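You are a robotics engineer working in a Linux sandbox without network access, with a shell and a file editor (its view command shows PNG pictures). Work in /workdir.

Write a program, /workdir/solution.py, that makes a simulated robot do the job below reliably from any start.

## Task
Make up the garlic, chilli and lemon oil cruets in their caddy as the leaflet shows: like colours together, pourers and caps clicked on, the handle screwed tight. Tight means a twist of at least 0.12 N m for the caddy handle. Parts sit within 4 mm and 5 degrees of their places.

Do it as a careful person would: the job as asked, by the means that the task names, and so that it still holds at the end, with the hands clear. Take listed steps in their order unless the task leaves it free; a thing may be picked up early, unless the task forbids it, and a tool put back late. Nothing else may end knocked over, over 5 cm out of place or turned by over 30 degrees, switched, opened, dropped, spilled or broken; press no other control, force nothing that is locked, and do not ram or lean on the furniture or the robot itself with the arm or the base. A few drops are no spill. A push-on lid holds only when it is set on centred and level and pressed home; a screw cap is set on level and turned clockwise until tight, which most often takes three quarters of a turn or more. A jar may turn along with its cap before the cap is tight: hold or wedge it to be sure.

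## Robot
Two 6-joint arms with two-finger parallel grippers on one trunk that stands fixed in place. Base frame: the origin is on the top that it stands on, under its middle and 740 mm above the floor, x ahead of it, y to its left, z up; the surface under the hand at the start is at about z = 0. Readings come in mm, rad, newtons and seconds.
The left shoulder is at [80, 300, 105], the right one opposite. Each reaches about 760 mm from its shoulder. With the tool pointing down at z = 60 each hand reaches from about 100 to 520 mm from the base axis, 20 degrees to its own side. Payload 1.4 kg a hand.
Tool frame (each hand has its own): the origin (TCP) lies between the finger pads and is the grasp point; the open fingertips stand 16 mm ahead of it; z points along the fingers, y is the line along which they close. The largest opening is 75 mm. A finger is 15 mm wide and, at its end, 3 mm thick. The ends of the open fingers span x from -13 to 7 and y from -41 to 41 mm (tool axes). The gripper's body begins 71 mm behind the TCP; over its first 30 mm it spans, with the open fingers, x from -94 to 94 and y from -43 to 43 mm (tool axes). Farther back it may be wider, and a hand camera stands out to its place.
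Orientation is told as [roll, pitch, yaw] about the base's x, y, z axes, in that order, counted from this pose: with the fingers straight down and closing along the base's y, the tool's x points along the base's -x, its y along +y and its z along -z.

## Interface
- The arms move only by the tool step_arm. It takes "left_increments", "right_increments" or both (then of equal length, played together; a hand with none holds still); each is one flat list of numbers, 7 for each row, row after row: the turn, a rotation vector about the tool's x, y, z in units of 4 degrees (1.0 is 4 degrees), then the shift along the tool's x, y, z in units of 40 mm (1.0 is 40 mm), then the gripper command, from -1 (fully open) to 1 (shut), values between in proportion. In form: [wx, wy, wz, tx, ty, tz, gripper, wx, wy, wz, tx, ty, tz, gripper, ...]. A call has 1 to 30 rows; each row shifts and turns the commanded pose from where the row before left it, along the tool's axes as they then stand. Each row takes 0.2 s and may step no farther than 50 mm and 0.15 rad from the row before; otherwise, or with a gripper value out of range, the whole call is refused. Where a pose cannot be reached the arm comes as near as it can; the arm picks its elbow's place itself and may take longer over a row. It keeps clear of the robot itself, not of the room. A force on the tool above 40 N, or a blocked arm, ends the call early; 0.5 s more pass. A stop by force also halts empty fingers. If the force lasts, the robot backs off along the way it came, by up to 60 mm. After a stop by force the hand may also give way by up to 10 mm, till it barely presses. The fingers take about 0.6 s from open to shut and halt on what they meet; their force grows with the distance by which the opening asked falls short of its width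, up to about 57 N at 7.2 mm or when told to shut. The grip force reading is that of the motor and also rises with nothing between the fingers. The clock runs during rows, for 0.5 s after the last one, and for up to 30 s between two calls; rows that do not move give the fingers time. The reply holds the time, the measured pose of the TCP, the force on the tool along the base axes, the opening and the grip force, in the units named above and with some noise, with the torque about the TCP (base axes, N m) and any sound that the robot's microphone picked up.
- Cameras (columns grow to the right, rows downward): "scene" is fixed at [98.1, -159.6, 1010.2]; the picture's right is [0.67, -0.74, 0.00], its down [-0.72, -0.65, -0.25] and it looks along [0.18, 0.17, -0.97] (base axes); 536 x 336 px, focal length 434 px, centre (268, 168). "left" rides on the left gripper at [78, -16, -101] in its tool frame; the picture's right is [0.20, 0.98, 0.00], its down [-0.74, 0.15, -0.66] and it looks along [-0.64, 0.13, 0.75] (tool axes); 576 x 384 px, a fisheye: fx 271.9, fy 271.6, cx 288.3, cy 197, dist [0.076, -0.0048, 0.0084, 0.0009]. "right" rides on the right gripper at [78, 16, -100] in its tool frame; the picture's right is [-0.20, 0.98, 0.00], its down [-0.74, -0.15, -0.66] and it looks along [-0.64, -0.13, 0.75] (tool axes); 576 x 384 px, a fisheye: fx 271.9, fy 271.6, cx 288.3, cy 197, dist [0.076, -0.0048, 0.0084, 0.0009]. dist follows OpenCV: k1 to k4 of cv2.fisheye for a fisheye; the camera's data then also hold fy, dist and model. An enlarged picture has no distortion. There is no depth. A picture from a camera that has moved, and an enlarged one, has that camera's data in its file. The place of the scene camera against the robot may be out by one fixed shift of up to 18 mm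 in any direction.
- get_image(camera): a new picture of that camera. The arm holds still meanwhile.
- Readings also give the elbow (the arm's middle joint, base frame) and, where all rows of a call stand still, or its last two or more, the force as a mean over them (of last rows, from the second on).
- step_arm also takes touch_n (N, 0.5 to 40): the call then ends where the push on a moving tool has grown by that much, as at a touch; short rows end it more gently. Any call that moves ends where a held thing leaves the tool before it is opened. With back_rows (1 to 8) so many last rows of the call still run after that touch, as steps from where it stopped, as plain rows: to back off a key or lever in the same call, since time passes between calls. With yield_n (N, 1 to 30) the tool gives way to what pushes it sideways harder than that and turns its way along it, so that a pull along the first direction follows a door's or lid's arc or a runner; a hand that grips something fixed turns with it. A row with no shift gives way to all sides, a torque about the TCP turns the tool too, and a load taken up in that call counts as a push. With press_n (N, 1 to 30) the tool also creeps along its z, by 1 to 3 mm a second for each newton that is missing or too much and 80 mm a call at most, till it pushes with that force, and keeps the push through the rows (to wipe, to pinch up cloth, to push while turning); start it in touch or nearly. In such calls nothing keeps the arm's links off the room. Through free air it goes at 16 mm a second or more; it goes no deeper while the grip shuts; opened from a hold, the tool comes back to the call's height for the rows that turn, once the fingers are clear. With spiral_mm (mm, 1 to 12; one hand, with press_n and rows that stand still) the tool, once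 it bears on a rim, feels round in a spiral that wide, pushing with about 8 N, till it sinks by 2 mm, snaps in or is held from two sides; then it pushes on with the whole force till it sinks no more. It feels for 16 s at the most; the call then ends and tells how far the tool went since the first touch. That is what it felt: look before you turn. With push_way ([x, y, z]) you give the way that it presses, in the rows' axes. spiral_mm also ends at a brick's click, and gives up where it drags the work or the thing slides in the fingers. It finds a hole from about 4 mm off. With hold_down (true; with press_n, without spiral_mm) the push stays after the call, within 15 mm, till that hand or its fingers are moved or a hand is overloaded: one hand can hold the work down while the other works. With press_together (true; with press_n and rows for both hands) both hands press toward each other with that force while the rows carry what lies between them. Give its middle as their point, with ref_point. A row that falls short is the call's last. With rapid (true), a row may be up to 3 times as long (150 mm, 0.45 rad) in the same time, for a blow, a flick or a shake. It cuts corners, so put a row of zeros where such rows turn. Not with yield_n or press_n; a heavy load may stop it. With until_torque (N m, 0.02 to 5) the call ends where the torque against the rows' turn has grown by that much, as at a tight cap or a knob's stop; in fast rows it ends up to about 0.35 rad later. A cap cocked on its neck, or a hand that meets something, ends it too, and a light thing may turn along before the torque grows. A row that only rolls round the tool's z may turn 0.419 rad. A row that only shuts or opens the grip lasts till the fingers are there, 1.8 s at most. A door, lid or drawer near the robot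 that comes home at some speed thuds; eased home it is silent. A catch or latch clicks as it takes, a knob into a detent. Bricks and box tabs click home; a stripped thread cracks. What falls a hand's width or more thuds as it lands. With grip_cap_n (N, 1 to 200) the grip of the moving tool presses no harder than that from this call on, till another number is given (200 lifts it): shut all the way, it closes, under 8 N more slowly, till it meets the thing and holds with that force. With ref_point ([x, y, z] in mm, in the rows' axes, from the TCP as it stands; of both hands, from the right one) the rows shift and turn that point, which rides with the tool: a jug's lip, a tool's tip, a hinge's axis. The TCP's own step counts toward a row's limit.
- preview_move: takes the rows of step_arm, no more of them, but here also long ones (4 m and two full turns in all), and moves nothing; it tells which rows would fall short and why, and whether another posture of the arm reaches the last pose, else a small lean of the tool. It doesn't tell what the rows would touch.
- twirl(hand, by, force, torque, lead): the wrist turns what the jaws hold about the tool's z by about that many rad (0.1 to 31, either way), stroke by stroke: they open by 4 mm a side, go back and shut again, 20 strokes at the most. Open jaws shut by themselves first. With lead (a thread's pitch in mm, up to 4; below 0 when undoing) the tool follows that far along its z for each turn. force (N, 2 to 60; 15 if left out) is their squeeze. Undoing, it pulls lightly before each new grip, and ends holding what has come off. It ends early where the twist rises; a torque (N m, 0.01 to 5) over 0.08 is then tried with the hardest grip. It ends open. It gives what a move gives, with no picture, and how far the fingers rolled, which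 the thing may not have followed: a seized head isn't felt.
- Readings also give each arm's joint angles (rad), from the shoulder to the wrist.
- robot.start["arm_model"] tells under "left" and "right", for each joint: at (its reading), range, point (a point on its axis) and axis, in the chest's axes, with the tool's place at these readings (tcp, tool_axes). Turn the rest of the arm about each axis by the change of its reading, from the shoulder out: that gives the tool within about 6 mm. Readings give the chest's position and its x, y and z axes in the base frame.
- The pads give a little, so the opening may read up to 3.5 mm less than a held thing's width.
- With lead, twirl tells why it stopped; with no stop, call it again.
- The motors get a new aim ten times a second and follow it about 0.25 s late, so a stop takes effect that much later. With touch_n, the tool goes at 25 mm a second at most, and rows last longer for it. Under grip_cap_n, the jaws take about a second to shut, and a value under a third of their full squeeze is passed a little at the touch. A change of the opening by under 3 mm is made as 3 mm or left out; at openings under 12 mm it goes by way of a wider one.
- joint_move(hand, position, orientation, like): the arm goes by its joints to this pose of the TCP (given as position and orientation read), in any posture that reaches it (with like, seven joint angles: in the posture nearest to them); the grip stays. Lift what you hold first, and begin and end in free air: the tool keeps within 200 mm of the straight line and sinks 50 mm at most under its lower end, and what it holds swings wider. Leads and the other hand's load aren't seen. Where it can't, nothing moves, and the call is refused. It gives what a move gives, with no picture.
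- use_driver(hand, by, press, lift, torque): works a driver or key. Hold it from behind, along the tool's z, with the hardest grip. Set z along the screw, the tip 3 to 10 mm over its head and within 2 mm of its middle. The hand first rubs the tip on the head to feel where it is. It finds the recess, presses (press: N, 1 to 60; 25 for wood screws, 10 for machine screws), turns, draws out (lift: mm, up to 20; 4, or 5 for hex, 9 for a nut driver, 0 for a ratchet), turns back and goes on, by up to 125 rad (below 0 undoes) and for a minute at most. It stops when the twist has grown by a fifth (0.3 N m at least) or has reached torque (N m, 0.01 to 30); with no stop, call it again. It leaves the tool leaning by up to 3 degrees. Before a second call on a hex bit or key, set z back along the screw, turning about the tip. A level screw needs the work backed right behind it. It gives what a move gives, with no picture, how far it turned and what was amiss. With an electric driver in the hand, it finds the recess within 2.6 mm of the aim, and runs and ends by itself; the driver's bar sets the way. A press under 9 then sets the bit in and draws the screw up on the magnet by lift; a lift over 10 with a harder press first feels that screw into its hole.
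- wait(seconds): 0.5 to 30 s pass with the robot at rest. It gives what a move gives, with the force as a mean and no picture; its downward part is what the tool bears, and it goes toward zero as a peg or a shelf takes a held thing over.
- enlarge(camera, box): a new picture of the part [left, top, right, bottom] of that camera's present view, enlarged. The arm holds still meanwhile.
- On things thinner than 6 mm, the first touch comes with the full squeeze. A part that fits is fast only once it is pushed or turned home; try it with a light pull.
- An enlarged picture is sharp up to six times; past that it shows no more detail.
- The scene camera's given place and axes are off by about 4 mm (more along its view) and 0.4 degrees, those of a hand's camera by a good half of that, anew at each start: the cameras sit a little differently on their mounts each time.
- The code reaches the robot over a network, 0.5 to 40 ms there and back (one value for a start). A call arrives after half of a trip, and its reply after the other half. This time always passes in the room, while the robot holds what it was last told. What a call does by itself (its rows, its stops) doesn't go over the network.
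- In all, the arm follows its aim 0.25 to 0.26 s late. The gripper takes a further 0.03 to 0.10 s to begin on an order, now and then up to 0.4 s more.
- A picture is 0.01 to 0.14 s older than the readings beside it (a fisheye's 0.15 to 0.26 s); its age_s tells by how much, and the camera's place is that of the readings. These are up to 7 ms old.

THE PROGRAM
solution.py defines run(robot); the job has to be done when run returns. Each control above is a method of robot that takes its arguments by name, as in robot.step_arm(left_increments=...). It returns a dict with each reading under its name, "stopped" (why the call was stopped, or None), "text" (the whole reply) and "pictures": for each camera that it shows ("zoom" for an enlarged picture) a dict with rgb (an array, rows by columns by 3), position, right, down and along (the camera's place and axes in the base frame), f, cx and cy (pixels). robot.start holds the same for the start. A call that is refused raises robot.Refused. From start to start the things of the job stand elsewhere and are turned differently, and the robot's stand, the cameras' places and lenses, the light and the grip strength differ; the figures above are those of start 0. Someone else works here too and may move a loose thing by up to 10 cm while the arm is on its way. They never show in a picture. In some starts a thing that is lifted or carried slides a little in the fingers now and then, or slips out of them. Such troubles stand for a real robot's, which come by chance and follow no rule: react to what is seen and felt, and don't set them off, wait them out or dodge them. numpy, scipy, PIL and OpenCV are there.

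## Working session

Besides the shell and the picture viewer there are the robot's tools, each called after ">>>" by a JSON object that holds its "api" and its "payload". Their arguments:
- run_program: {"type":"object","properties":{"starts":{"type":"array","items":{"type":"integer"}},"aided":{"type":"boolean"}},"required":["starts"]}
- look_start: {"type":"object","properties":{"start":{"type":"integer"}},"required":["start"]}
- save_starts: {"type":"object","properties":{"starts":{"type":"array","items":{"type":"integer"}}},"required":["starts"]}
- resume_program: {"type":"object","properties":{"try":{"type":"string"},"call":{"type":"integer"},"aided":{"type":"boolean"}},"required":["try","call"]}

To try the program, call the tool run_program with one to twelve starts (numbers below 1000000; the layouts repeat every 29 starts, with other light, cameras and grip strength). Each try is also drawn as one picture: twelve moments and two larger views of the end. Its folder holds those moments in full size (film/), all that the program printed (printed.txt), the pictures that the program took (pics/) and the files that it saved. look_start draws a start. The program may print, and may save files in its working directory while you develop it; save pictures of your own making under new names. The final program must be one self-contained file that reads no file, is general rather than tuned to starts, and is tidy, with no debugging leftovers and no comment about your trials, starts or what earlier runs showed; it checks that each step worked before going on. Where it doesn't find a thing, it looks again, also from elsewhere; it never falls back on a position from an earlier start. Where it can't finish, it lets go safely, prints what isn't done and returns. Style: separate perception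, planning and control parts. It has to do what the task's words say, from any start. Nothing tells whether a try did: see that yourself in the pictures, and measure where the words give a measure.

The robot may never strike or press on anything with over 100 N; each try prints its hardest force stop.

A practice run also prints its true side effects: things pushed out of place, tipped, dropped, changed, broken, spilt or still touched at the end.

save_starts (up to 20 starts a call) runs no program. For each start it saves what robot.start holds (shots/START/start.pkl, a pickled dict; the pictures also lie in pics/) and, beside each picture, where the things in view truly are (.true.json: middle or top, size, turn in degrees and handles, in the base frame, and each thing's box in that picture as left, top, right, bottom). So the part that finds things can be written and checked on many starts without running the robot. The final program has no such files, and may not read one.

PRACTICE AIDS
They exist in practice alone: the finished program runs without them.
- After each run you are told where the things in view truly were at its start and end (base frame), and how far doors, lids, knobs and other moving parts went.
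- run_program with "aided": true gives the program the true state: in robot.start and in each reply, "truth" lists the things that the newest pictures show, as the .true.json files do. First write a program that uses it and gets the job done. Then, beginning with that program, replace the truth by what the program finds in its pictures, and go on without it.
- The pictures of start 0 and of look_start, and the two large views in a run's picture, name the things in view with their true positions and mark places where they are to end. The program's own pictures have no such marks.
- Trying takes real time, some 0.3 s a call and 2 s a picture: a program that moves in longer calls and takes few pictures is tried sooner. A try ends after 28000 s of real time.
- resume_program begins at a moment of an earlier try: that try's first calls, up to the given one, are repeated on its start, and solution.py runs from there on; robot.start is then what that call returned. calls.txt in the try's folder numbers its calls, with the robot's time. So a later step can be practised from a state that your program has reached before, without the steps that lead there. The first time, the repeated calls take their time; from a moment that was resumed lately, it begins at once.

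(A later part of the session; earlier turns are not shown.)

View /workdir/m.png

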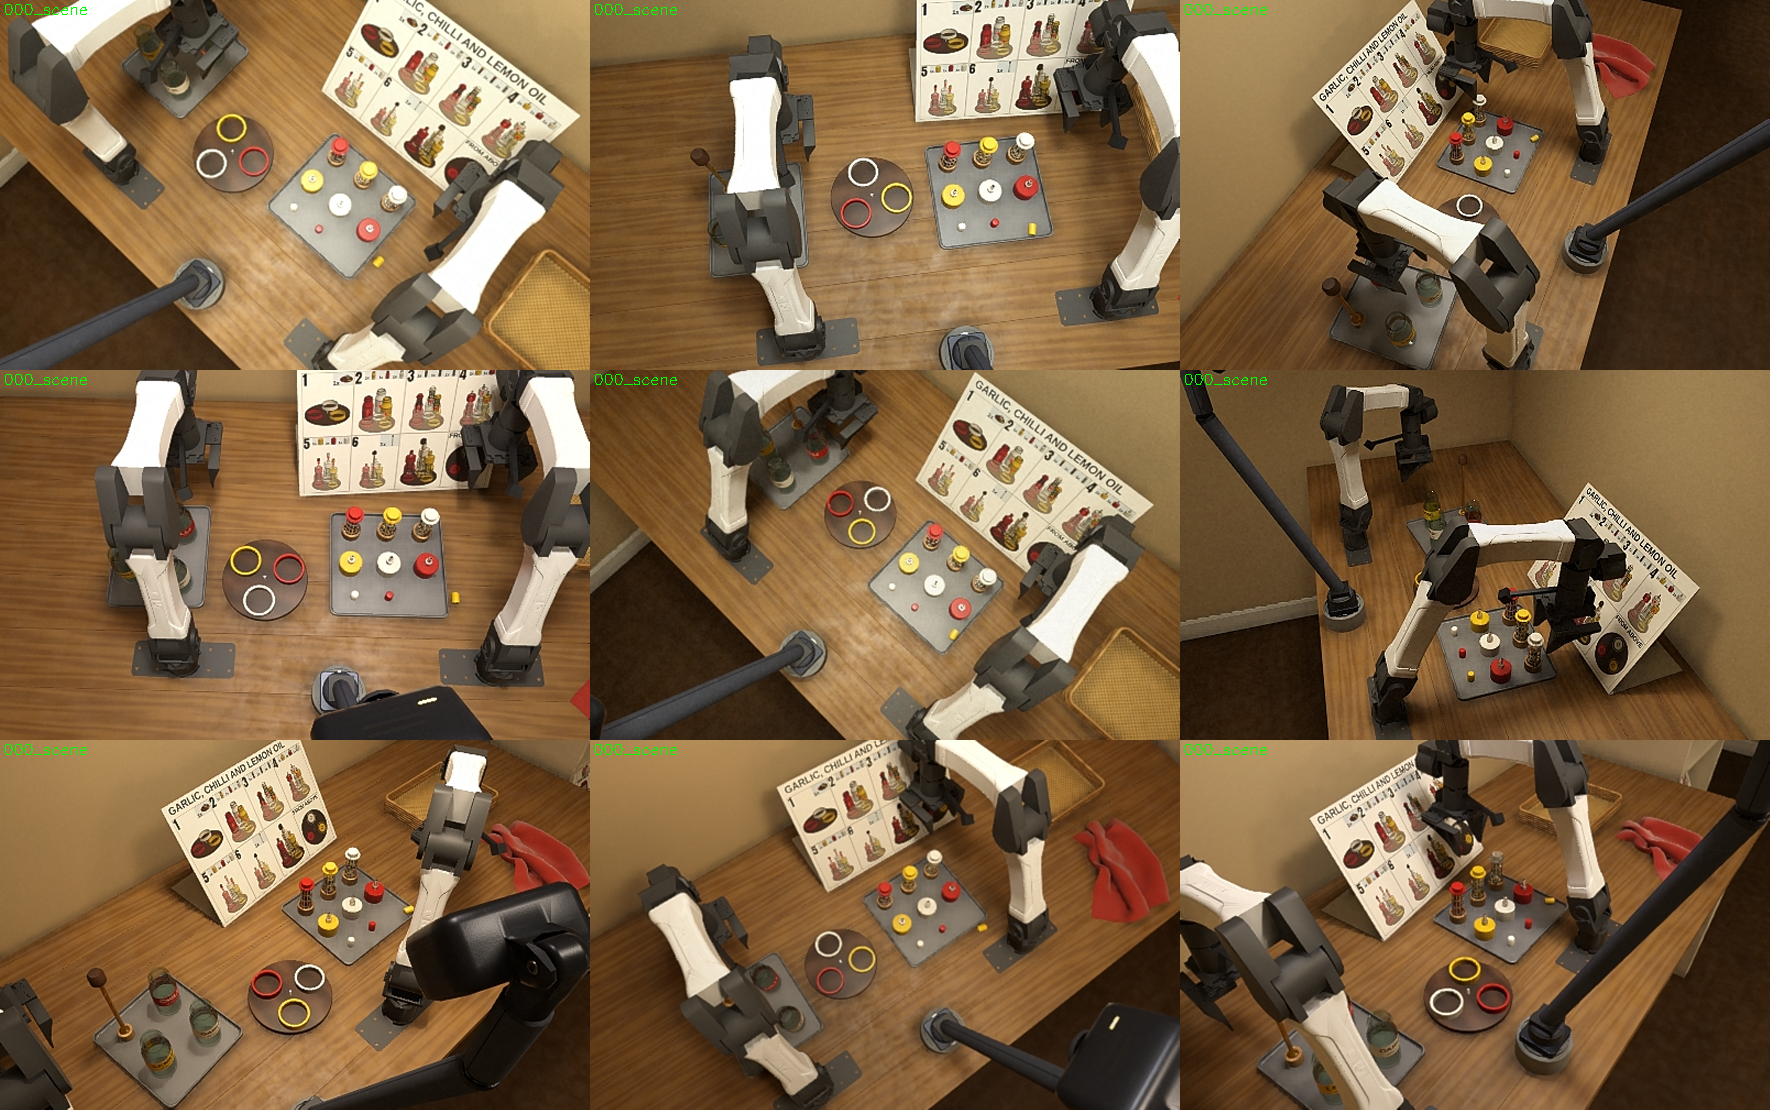

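```bash
cd /workdir && ls && wc -l src/*.py && cat cfg.json
```

```text
__pycache__
_all.py
build.py
cal0.pkl
cal0.py
cal1.pkl
cal1.py
cal2.py
cfg.json
colstat.py
dev.py
e1.py
e10.py
e11.py
e12.py
e13.py
e2.py
e3.py
e4.py
e5.py
e6.py
e7.py
e8.py
e9.py
ed.py
exp.py
exp_drop.py
exp_only.py
fingercal.py
kin.py
lg.sh
m.png
m_a.log
m_b.log
mock.py
mock1.log
mont.py
pics
rect.py
rig.py
runs
shots
showlog.py
solution.py
src
src_bak10
src_bak3
src_bak4
src_bak5
src_bak6
src_bak7
src_bak8
src_bak9
start0
summ.sh
t1.py
t10.py
t11.py
t12.py
t13.py
t14.py
t15.py
t16.py
t17.py
t18.py
t19.py
t2.py
t20.py
t21.py
t22.py
t23.py
t24.py
t25.py
t26.py
t27.py
t28.py
t29.py
t3.py
t30.py
t31.py
t32.py
t33.py
t34.py
t35.py
t36.py
t37.py
t38.py
t39.py
t4.py
t40.py
t41.py
t42.py
t43.py
t44.py
t45.py
t46.py
t47.py
t48.py
t49.py
t5.py
t50.py
t51.py
t52.py
t53.py
t54.py
t55.py
t56.py
t57.py
t58.py
t6.py
t7.py
t8.py
t9.py
traycal.py
truth.py
unroll.py
view
vis0.py
   399 src/a_model.py
   392 src/b_see.py
   338 src/c_belief.py
   397 src/d_eyes.py
   654 src/e_plan.py
   197 src/f_control.py
   601 src/g_job.py
   121 src/z_debug.py
  3099 total
{"drops":["cruet","infuser"],"kinds":["cruet","infuser"]}
```

```bash
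cd /workdir && cat src/d_eyes.py
```

```text
# ======================================================================
# Perception: following and finding the parts in pictures
# ======================================================================

SEEN, HIDDEN, MISSING = "seen", "hidden", "missing"
WORK_AREA = np.array([(90.0, -640.0), (480.0, 560.0)])
SCAN_STEP = 3.0
NUDGES = np.array(list(itertools.product((-3, 0, 3), (-3, 0, 3), (0,))))
# Doubts of a guessed pose: of its height (mm), its lean and its heading (degrees).
STANDING, TURNED, SETTLED, FALLEN = (0.3, 0.2, 0), (0.3, 0.2, 20), (2, 3, 10), (6, 12, 12)


class Sighting(namedtuple("Sighting", "fit share rates breadth")):
    """A part's fit, the share of it in sight, its rates, and how widely it was sought."""

    @property
    def merit(self):
        return self.fit.matched - 0.003 * self.fit.surprise

    @property
    def convinces(self):
        """The wider the search, the more of the part has to match."""
        wide = ramp(self.breadth, 1, 4)
        return (self.fit.matched > 0.5 + 0.15 * wide and self.share > 0.15 + 0.15 * wide
                and self.fit.surprise < 25)

    @property
    def is_plain(self):
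        """Whether it would do for a thing that shows only a few straight edges."""
        return self.merit > 0.85 and self.share > 0.55

    @property
    def identifies(self):
        """Whether it would do for a part that might be anywhere."""
        return self.merit > 0.63 and self.fit.tinted > 0.35 and self.share > 0.5

    @property
    def likeness(self):
        return self.merit * min(1, self.fit.tinted + 0.3) * self.share ** 0.25


class View:
    """A picture of a hand's camera, held against the belief."""

    def __init__(self, belief, tool, picture):
        self.belief, self.tool, self.picture = belief, tool, picture

    # ---- what should be in sight

    def in_sight(self, points, skip=None):
        """Which points (camera frame) are in the picture and behind no thing but skip."""
        camera = self.tool.camera
        clear = self.picture.holds(self.picture.project(points)) & (points[:, 2] > 10)
        rays, camera_pose = unit(points), camera.pose
        for tool in self.belief.tools.values():
            into = inverse(tool.pose) @ camera_pose
            clear[clear] = ~gripper_hides(tool.opening, into[:3, 3], apply(into, points[clear]))
        for other in self.belief.found_parts():
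            if other is skip:
                continue
            into = inverse(other.pose) @ camera_pose
            middle = apply(inverse(camera_pose), other.middle)
            size = math.hypot(height_of(other.kind), width_of(other.kind)) / 2
            near = clear & (middle @ middle - (rays @ middle) ** 2 < size ** 2)
            if other.kind == "tray":
                clear &= ~rim_hides(into[:3, 3], apply(into, points))
            elif near.any():
                clear[near] = ~thing_hides(other.kind, into[:3, 3], apply(into, points[near]), 0.3)
        return clear

    def outline(self, part, seen_pose):
        """The part's outline that is in sight, and what share of the whole that is."""
        eye = inverse(seen_pose)[:3, 3]
        spacing = np.clip(3 * norm(eye) / self.picture.focal[0],
                          *np.array([0.04, 0.15]) * width_of(part.kind))
        whole = own_outline(part.kind, part.colour, eye, spacing)
        outline = subset(whole, self.in_sight(apply(seen_pose, whole.points), part))
        return outline, outline.trust.sum() / whole.trust.sum()

    def colour_shown(self, part, seen_pose=None):
        """The colour of what is taken for a part; PLAIN if too little of that faces the camera."""
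        if part.colour == PLAIN:
            return PLAIN
        if seen_pose is None:
            seen_pose = inverse(self.tool.camera.pose) @ part.pose
        points, normals, areas = coloured_faces(part.kind)
        eye, seen = inverse(seen_pose)[:3, 3], apply(seen_pose, points)
        areas = areas * ((unit(eye - points) * normals).sum(axis=1) > 0.4)
        areas *= self.in_sight(seen, part) & ~thing_hides(part.kind, eye, points, 1.5)
        if areas.sum() < 0.08:
            return PLAIN
        tints = areas @ sample(self.picture.maps(0.7)[0], self.picture.project(seen)[None])[0]
        vivid = max((RED, YELLOW), key=lambda colour: tints[colour])
        return vivid if tints[vivid] > 0.3 * areas.sum() else WHITE

    def bore_shown(self, part, seen_pose):
        """How plainly a cap shows its bore, from -1 to 1; 0 if that should not be in sight."""
        facing = unit(inverse(seen_pose)[:3, 3])[2] < -0.3
        rings = [radius * level(angle) for radius in np.arange(2.4, 4.9, 0.6)
                 for angle in np.arange(0, 360, 4) * DEG]
        seen = apply(seen_pose, rings)
        if (part.kind != "cap" or not facing or self.in_sight(seen, part).mean() < 0.8
                or norm(self.picture.pixel_rates(seen[:1])) < 5):
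            return 0.0
        shades = sample(self.picture.image, self.picture.project(seen)[None]).reshape(5, 10, -1)
        contrasts = np.ptp(np.log(shades.mean(axis=2) + 6), axis=0)
        return 2 * ramp(np.percentile(contrasts, 30), 0.14, 0.3) - 1

    def likeness(self, part, sighting):
        """Seen end on, the two ends of a cap differ by little but its bore."""
        return sighting.likeness + 0.2 * self.bore_shown(part, sighting.fit.pose)

    # ---- following

    def fit(self, part, search=True):
        """Draws the part's outline onto the picture, near where it is believed to be."""
        seen_pose, rates = self.belief.relation(part, self.tool.camera)
        spread = self.belief.spread(rates)
        outline, share = self.outline(part, seen_pose)
        if share < 0.15 or len(outline.points) < 14:
            return None
        starts, slack, breadth = [seen_pose], SCAN_STEP + 2, 0.0
        if search:
            starts, slack, breadth = likely_starts(self.picture, seen_pose, outline, spread)
        sightings = [self.fit_from(part, seen_pose, spread, start, slack) for start in starts]
        sightings = [Sighting(*each, rates, breadth) for each in sightings if each]
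        return max(sightings, key=lambda each: each.merit, default=None)

    def fit_from(self, part, seen_pose, spread, start, slack):
        """The fit that a search from the pose start ends in, and the share of it in sight."""
        for _ in range(3):
            outline, share = self.outline(part, start)
            if share < 0.15 or len(outline.points) < 14:
                return None
            fit = fit_outline(self.picture, seen_pose, outline, spread, start, slack)
            moved = apply(fit.pose, outline.points) - apply(start, outline.points)
            if np.abs(moved).max() < 1.5:
                break
            start, slack = fit.pose, 1.5
        return fit, share

    def follow(self, part):
        """Corrects the belief by the part's look; tells whether it was seen, hidden or missing."""
        sighting = self.fit(part)
        if sighting is None:
            return HIDDEN
        if sighting.merit < 0.7:
            before = self.belief.covariance.copy()
            self.doubt(part)
            wider = self.fit(part)
            if (wider and (wider.is_plain if part.kind == "tray" else wider.convinces)
                    and (wider.merit > sighting.merit + 0.1 or not sighting.convinces)):
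                sighting = wider
            else:
                self.belief.covariance = before
        if not sighting.convinces:
            return MISSING if sighting.share > 0.4 and sighting.merit < 0.5 else HIDDEN
        self.belief.learn(sighting.rates, sighting.fit.information, sighting.fit.pull)
        return SEEN

    def doubt(self, part):
        """Allows that the part has been nudged, or has slid in the fingers."""
        if part.seated:
            self.doubt(part.parent)
        elif part.held:
            pinch = self.belief.tools[part.parent.side].pose @ pose(UP * 8)
            self.belief.loosen(part, (4, 0.2, 4), (0.5, 6, 0.5), pinch)
        elif part.parent is not None:
            self.belief.loosen(part, (1.5, 1.5, 3), (2, 2, 0))
        elif part.kind in ("infuser", "handle") and part.upright:
            self.belief.loosen(part, (4, 4, 0.5), (3, 3, 0))
        elif part.upright:
            self.belief.loosen(part, (5, 5, 0), (0, 0, 4))
        else:
            self.belief.loosen(part, (5, 5, 1), (1, 1, 4), pose(part.middle))

    def follow_fingers(self):
        """Corrects the camera's mount by the look of the fingers."""
        seen_pose, rates = self.belief.relation(self.tool, self.tool.camera)
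        spread, outline = self.belief.spread(rates), finger_outline(self.tool.opening)
        starts, slack, _ = likely_starts(self.picture, seen_pose, outline, spread)
        fit = fit_outline(self.picture, seen_pose, outline, spread, starts[0], slack)
        if fit.matched > 0.7 and fit.surprise < 25:
            self.belief.learn(rates, fit.information, fit.pull)
            return True
        return False

    # ---- finding

    def spots(self, around, radius):
        """A grid of points of the table within radius of a place."""
        low = np.maximum(around[:2] - radius, WORK_AREA[0] - 60)
        high = np.minimum(around[:2] + radius, WORK_AREA[1] + [0, 60])
        x, y = np.meshgrid(*(np.arange(a, b, SCAN_STEP) for a, b in zip(low, high)))
        spots = np.column_stack([x.ravel(), y.ravel(), np.zeros(x.size)])
        return spots[np.hypot(*(spots - around)[:, :2].T) < radius]

    def promising(self, kind, colour, rest, spots):
        """Which shifts of the pose rest put a thing's coloured piece on its colour."""
        lathe, to_camera = SHAPES[kind][0], inverse(self.tool.camera.pose)
        radius, height = 0.85 * lathe.profile[:, 0].max(), np.median(lathe.profile[:, 1])
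        probes = np.array([radius * level(k * math.pi / 4) + UP * height for k in range(8)])
        points = apply(to_camera @ rest, probes) + (spots @ to_camera[:3, :3].T)[:, None]
        uv = self.picture.project(points)
        inside = (self.picture.holds(uv) & (points[..., 2] > 10)).sum(axis=1) >= 5
        if colour == PLAIN or not inside.any():
            return inside
        tints = self.picture.maps(1.4)[0]
        values = np.concatenate([sample(tints, chunk)[..., colour]
                                 for chunk in np.array_split(uv[inside], 1 + len(uv) // 30000)])
        inside[inside] = np.sort(values, axis=1)[:, -4:].mean(axis=1) > 0.4
        return inside

    def scan(self, kind, colour, rest, spots, pieces=None):
        """The best few matches of a thing in the pose rest, shifted to each spot: (score, pose)."""
        spots = spots[self.promising(kind, colour, rest, spots)]
        to_camera, scores = inverse(self.tool.camera.pose), np.zeros(len(spots))
        tiles = np.floor(spots[:, :2] / 60) @ [1000, 1]
        for tile in np.unique(tiles):
            chosen = tiles == tile
            middle = spots[chosen].mean(axis=0)
            seen_pose = to_camera @ shifted(rest, middle)
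            outline = own_outline(kind, colour, inverse(seen_pose)[:3, 3], 2.5, pieces)
            outline = subset(outline, slice(None, None, 1 + len(outline.points) // 70))
            scores[chosen] = shift_scores(self.picture, seen_pose, outline,
                                          (spots[chosen] - middle) @ to_camera[:3, :3].T, SCAN_STEP)
        best = []
        while len(best) < 4 and len(scores) and scores.max() > 0.2:
            spot = spots[scores.argmax()]
            best.append((scores.max(), shifted(rest, spot)))
            scores[np.linalg.norm(spots - spot, axis=1) < 12] = 0
        return best

    def caddy_guesses(self, spots):
        """Poses of the caddy: a vivid ring is found first, then the turn about that ring."""
        to_camera, guesses = inverse(self.tool.camera.pose), []
        for colour in (RED, YELLOW):
            for _, ring in self.scan("ring", colour, pose(UP * CADDY_FLOOR), spots)[:2]:
                for turn in np.arange(0, 360, 6) * DEG:
                    guess = ring @ pose(rotation=rot(UP * turn)) @ pose(-ring_place(colour))
                    seen_pose = to_camera @ guess
                    outline = joined([lathe_outline(lathe, inverse(seen_pose)[:3, 3], 8)
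                                      for lathe in SHAPES["caddy"][2:]])
                    scores = shift_scores(self.picture, seen_pose, outline,
                                          NUDGES @ to_camera[:3, :3].T, 5)
                    guesses.append((scores.max(), shifted(guess, NUDGES[scores.argmax()])))
        return guesses

    def heads(self, part, spots):
        """The best few places for the head of a fallen part, whichever way it points."""
        kind, matches, heads = part.kind, [], []
        for heading, lean in directions(36, not part.disturbed):
            rest = leaning_pose(kind, np.zeros(3), heading, lean)
            rest = shifted(rest, apply(rest, head_of(kind)) * [-1, -1, 0])
            matches += self.scan(kind, part.colour, rest, spots, pieces=1)
        eye = self.tool.camera.pose[:3, 3]
        for _, guess in sorted(matches, key=lambda match: -match[0]):
            ray = unit(apply(guess, head_of(kind)) - eye)
            if all(norm(ray - other) > 0.04 for other in heads) and self.is_open(part, guess):
                heads.append(ray)
        return heads[:4]

    def fallen_guesses(self, part, spots):
        """Poses of a fallen part: its head is found first, then the way it points from there."""
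        guesses = []
        for ray in self.heads(part, spots):
            ways = directions(80 + int(height_of(part.kind) ** 2 / 40), not part.disturbed)
            matches = [self.pointing(part, ray, heading, lean) for heading, lean in ways]
            kept = []
            for score, guess in sorted(matches, key=lambda match: -match[0]):
                if len(kept) < 6 and all(guess[:3, 2] @ other[:3, 2] < 0.96 for _, other in kept):
                    kept.append((score, guess))
            guesses += kept
        return guesses

    def pointing(self, part, ray, heading, lean):
        """How well a part matches that points this way, with its head on a ray: (score, pose)."""
        camera, kind = self.tool.camera.pose, part.kind
        guess = leaning_pose(kind, UP * TRAY_FLOOR / 2, heading, lean)
        to_head = apply(guess, head_of(kind)) - camera[:3, 3]
        seen_pose = inverse(camera) @ shifted(guess, ray * to_head[2] / ray[2] - to_head)
        outline = own_outline(kind, part.colour, inverse(seen_pose)[:3, 3], 2 + height_of(kind) / 30)
        outline = subset(outline._replace(trust=0 * outline.trust + 1), outline.outward.any(axis=1))
        scores = shift_scores(self.picture, seen_pose, outline, NUDGES, 2.5)
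        return scores.max(), camera @ shifted(seen_pose, NUDGES[scores.argmax()])

    def is_open(self, part, guess):
        """Whether what is seen at the head of a part in this pose is not the head of another."""
        eye = self.tool.camera.pose[:3, 3]
        far = eye + unit(apply(guess, head_of(part.kind)) - eye) * 2000
        for other in self.belief.found_parts():
            if other.kind in HANDLING and other.colour == part.colour != PLAIN:
                into = inverse(other.pose)
                if lathe_hides(SHAPES[other.kind][0], apply(into, eye), apply(into, [far]), 0)[0]:
                    return False
        return True

    def has_room(self, part, guess):
        """Whether a part could be there without running into a thing that has been found."""
        things = Obstacles()
        things.add(pose(), 55, 0, 1000)
        for other in self.belief.found_parts():
            if other.kind in ("caddy", *HANDLING):
                things.add_part(other)
        core = np.array([(*apply(guess, UP * z), 0.3 * radius) for radius, foot, top in BULK[part.kind]
                         for z in np.linspace(foot, top, 5)[1:-1]])
        return things.gaps(core).min() > 0

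    def suppose(self, part, guess, doubt):
        """Takes a part to be about in this pose, with a doubt of its height, lean and heading."""
        self.belief.put(part, None, guess)
        height, lean, heading = doubt
        self.belief.loosen(part, (60, 60, height), (lean, lean, heading), pose(part.middle))

    def try_out(self, part, guess, doubt):
        """The sighting of a part that is about in this pose; the belief stays as it is."""
        before = part.parent, part.local, self.belief.covariance.copy()
        self.suppose(part, guess, doubt)
        sighting = self.fit(part, search=False)
        part.parent, part.local, self.belief.covariance = before
        return sighting

    def adopt(self, part, guess, doubt):
        """Takes a part to be about in this pose, and corrects that by its look."""
        self.suppose(part, guess, doubt)
        sighting = self.fit(part, search=False)
        self.belief.learn(sighting.rates, sighting.fit.information, sighting.fit.pull)

    def guesses(self, part, around, radius):
        """Likely poses of a part, each with its doubt, in groups from the likeliest on."""
        def best(matches, count):
            ranked = [guess for _, guess in sorted(matches, key=lambda match: -match[0])]
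            return [guess for guess in ranked
                    if self.has_room(part, guess) and self.is_open(part, guess)][:count]

        spots, last = self.spots(around, radius), part.pose
        if part.kind == "caddy":
            yield [(last, TURNED)] * part.known
            yield [(guess, TURNED) for guess in best(self.caddy_guesses(spots), 5)]
            return
        yield [(last, SETTLED), (end_for_end(part.kind, last), SETTLED)] * part.known
        spots[:, 2] = TRAY_FLOOR / 2 if part.disturbed else TRAY_FLOOR
        yield [(guess, SETTLED if part.disturbed else STANDING)
               for guess in best(self.scan(part.kind, part.colour, pose(), spots), 5)]
        if part.disturbed and self.belief.seat_of(part)[0].located:
            seat, entry = self.belief.seat_pose(part), HANDLING[part.kind].entry
            if norm((seat[:3, 3] - around)[:2]) < 40:
                yield [(shifted(seat, UP * rise), SETTLED) for rise in (0, 4, min(entry, 12))]
        if part.disturbed or part.kind == "cap":
            spots[:, 2] = 0
            yield [(guess, FALLEN if part.disturbed else SETTLED)
                   for guess in best(self.fallen_guesses(part, spots), 24)]

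    def best_guess(self, part, around, radius):
        """The likeliest pose of a part within radius of a place: (likeness, pose, doubt) or None.

        A pose counts for less the farther off it is, if the part has fallen over in it,
        and if it would have to be propped up.
        """
        best = None
        for group in self.guesses(part, around, radius):
            for guess, doubt in group:
                sighting = self.try_out(part, guess, doubt)
                if not (sighting and sighting.identifies
                        and self.colour_shown(part, sighting.fit.pose) == part.colour):
                    continue
                where = self.tool.camera.pose @ sighting.fit.pose
                off = norm((apply(where, UP * height_of(part.kind) / 2) - around)[:2])
                likeness = (self.likeness(part, sighting) - 0.04 * (lean_of(where) > 25 * DEG)
                            - 0.06 * math.sin(2 * lean_of(where)) ** 2
                            - 0.1 * (off / max(radius, 150)) ** 2)
                if best is None or likeness > best[0]:
                    best = likeness, guess, doubt
            if best and best[0] > 0.82:
                break
        return best

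    def find(self, part, around, radius, least):
        """Looks for a part, of at least this likeness, near a place; tells whether it is found."""
        best = self.best_guess(part, around, radius)
        if best and best[0] > least:
            self.adopt(part, *best[1:])
            part.found = True
        return part.found

    def reconsider(self, part):
        """Takes a loose part to lie otherwise, if that matches much better; tells whether so."""
        as_is, before = self.try_out(part, part.pose, SETTLED), part.pose
        part.found = False
        best = self.best_guess(part, part.middle, 15 + height_of(part.kind) / 2)
        part.found = True
        if not best or as_is and best[0] < self.likeness(part, as_is) + 0.05:
            return False
        self.adopt(part, *best[1:])
        return steps_in(before, spun_like(before, part.pose), 6, 15 * DEG) > 1
```

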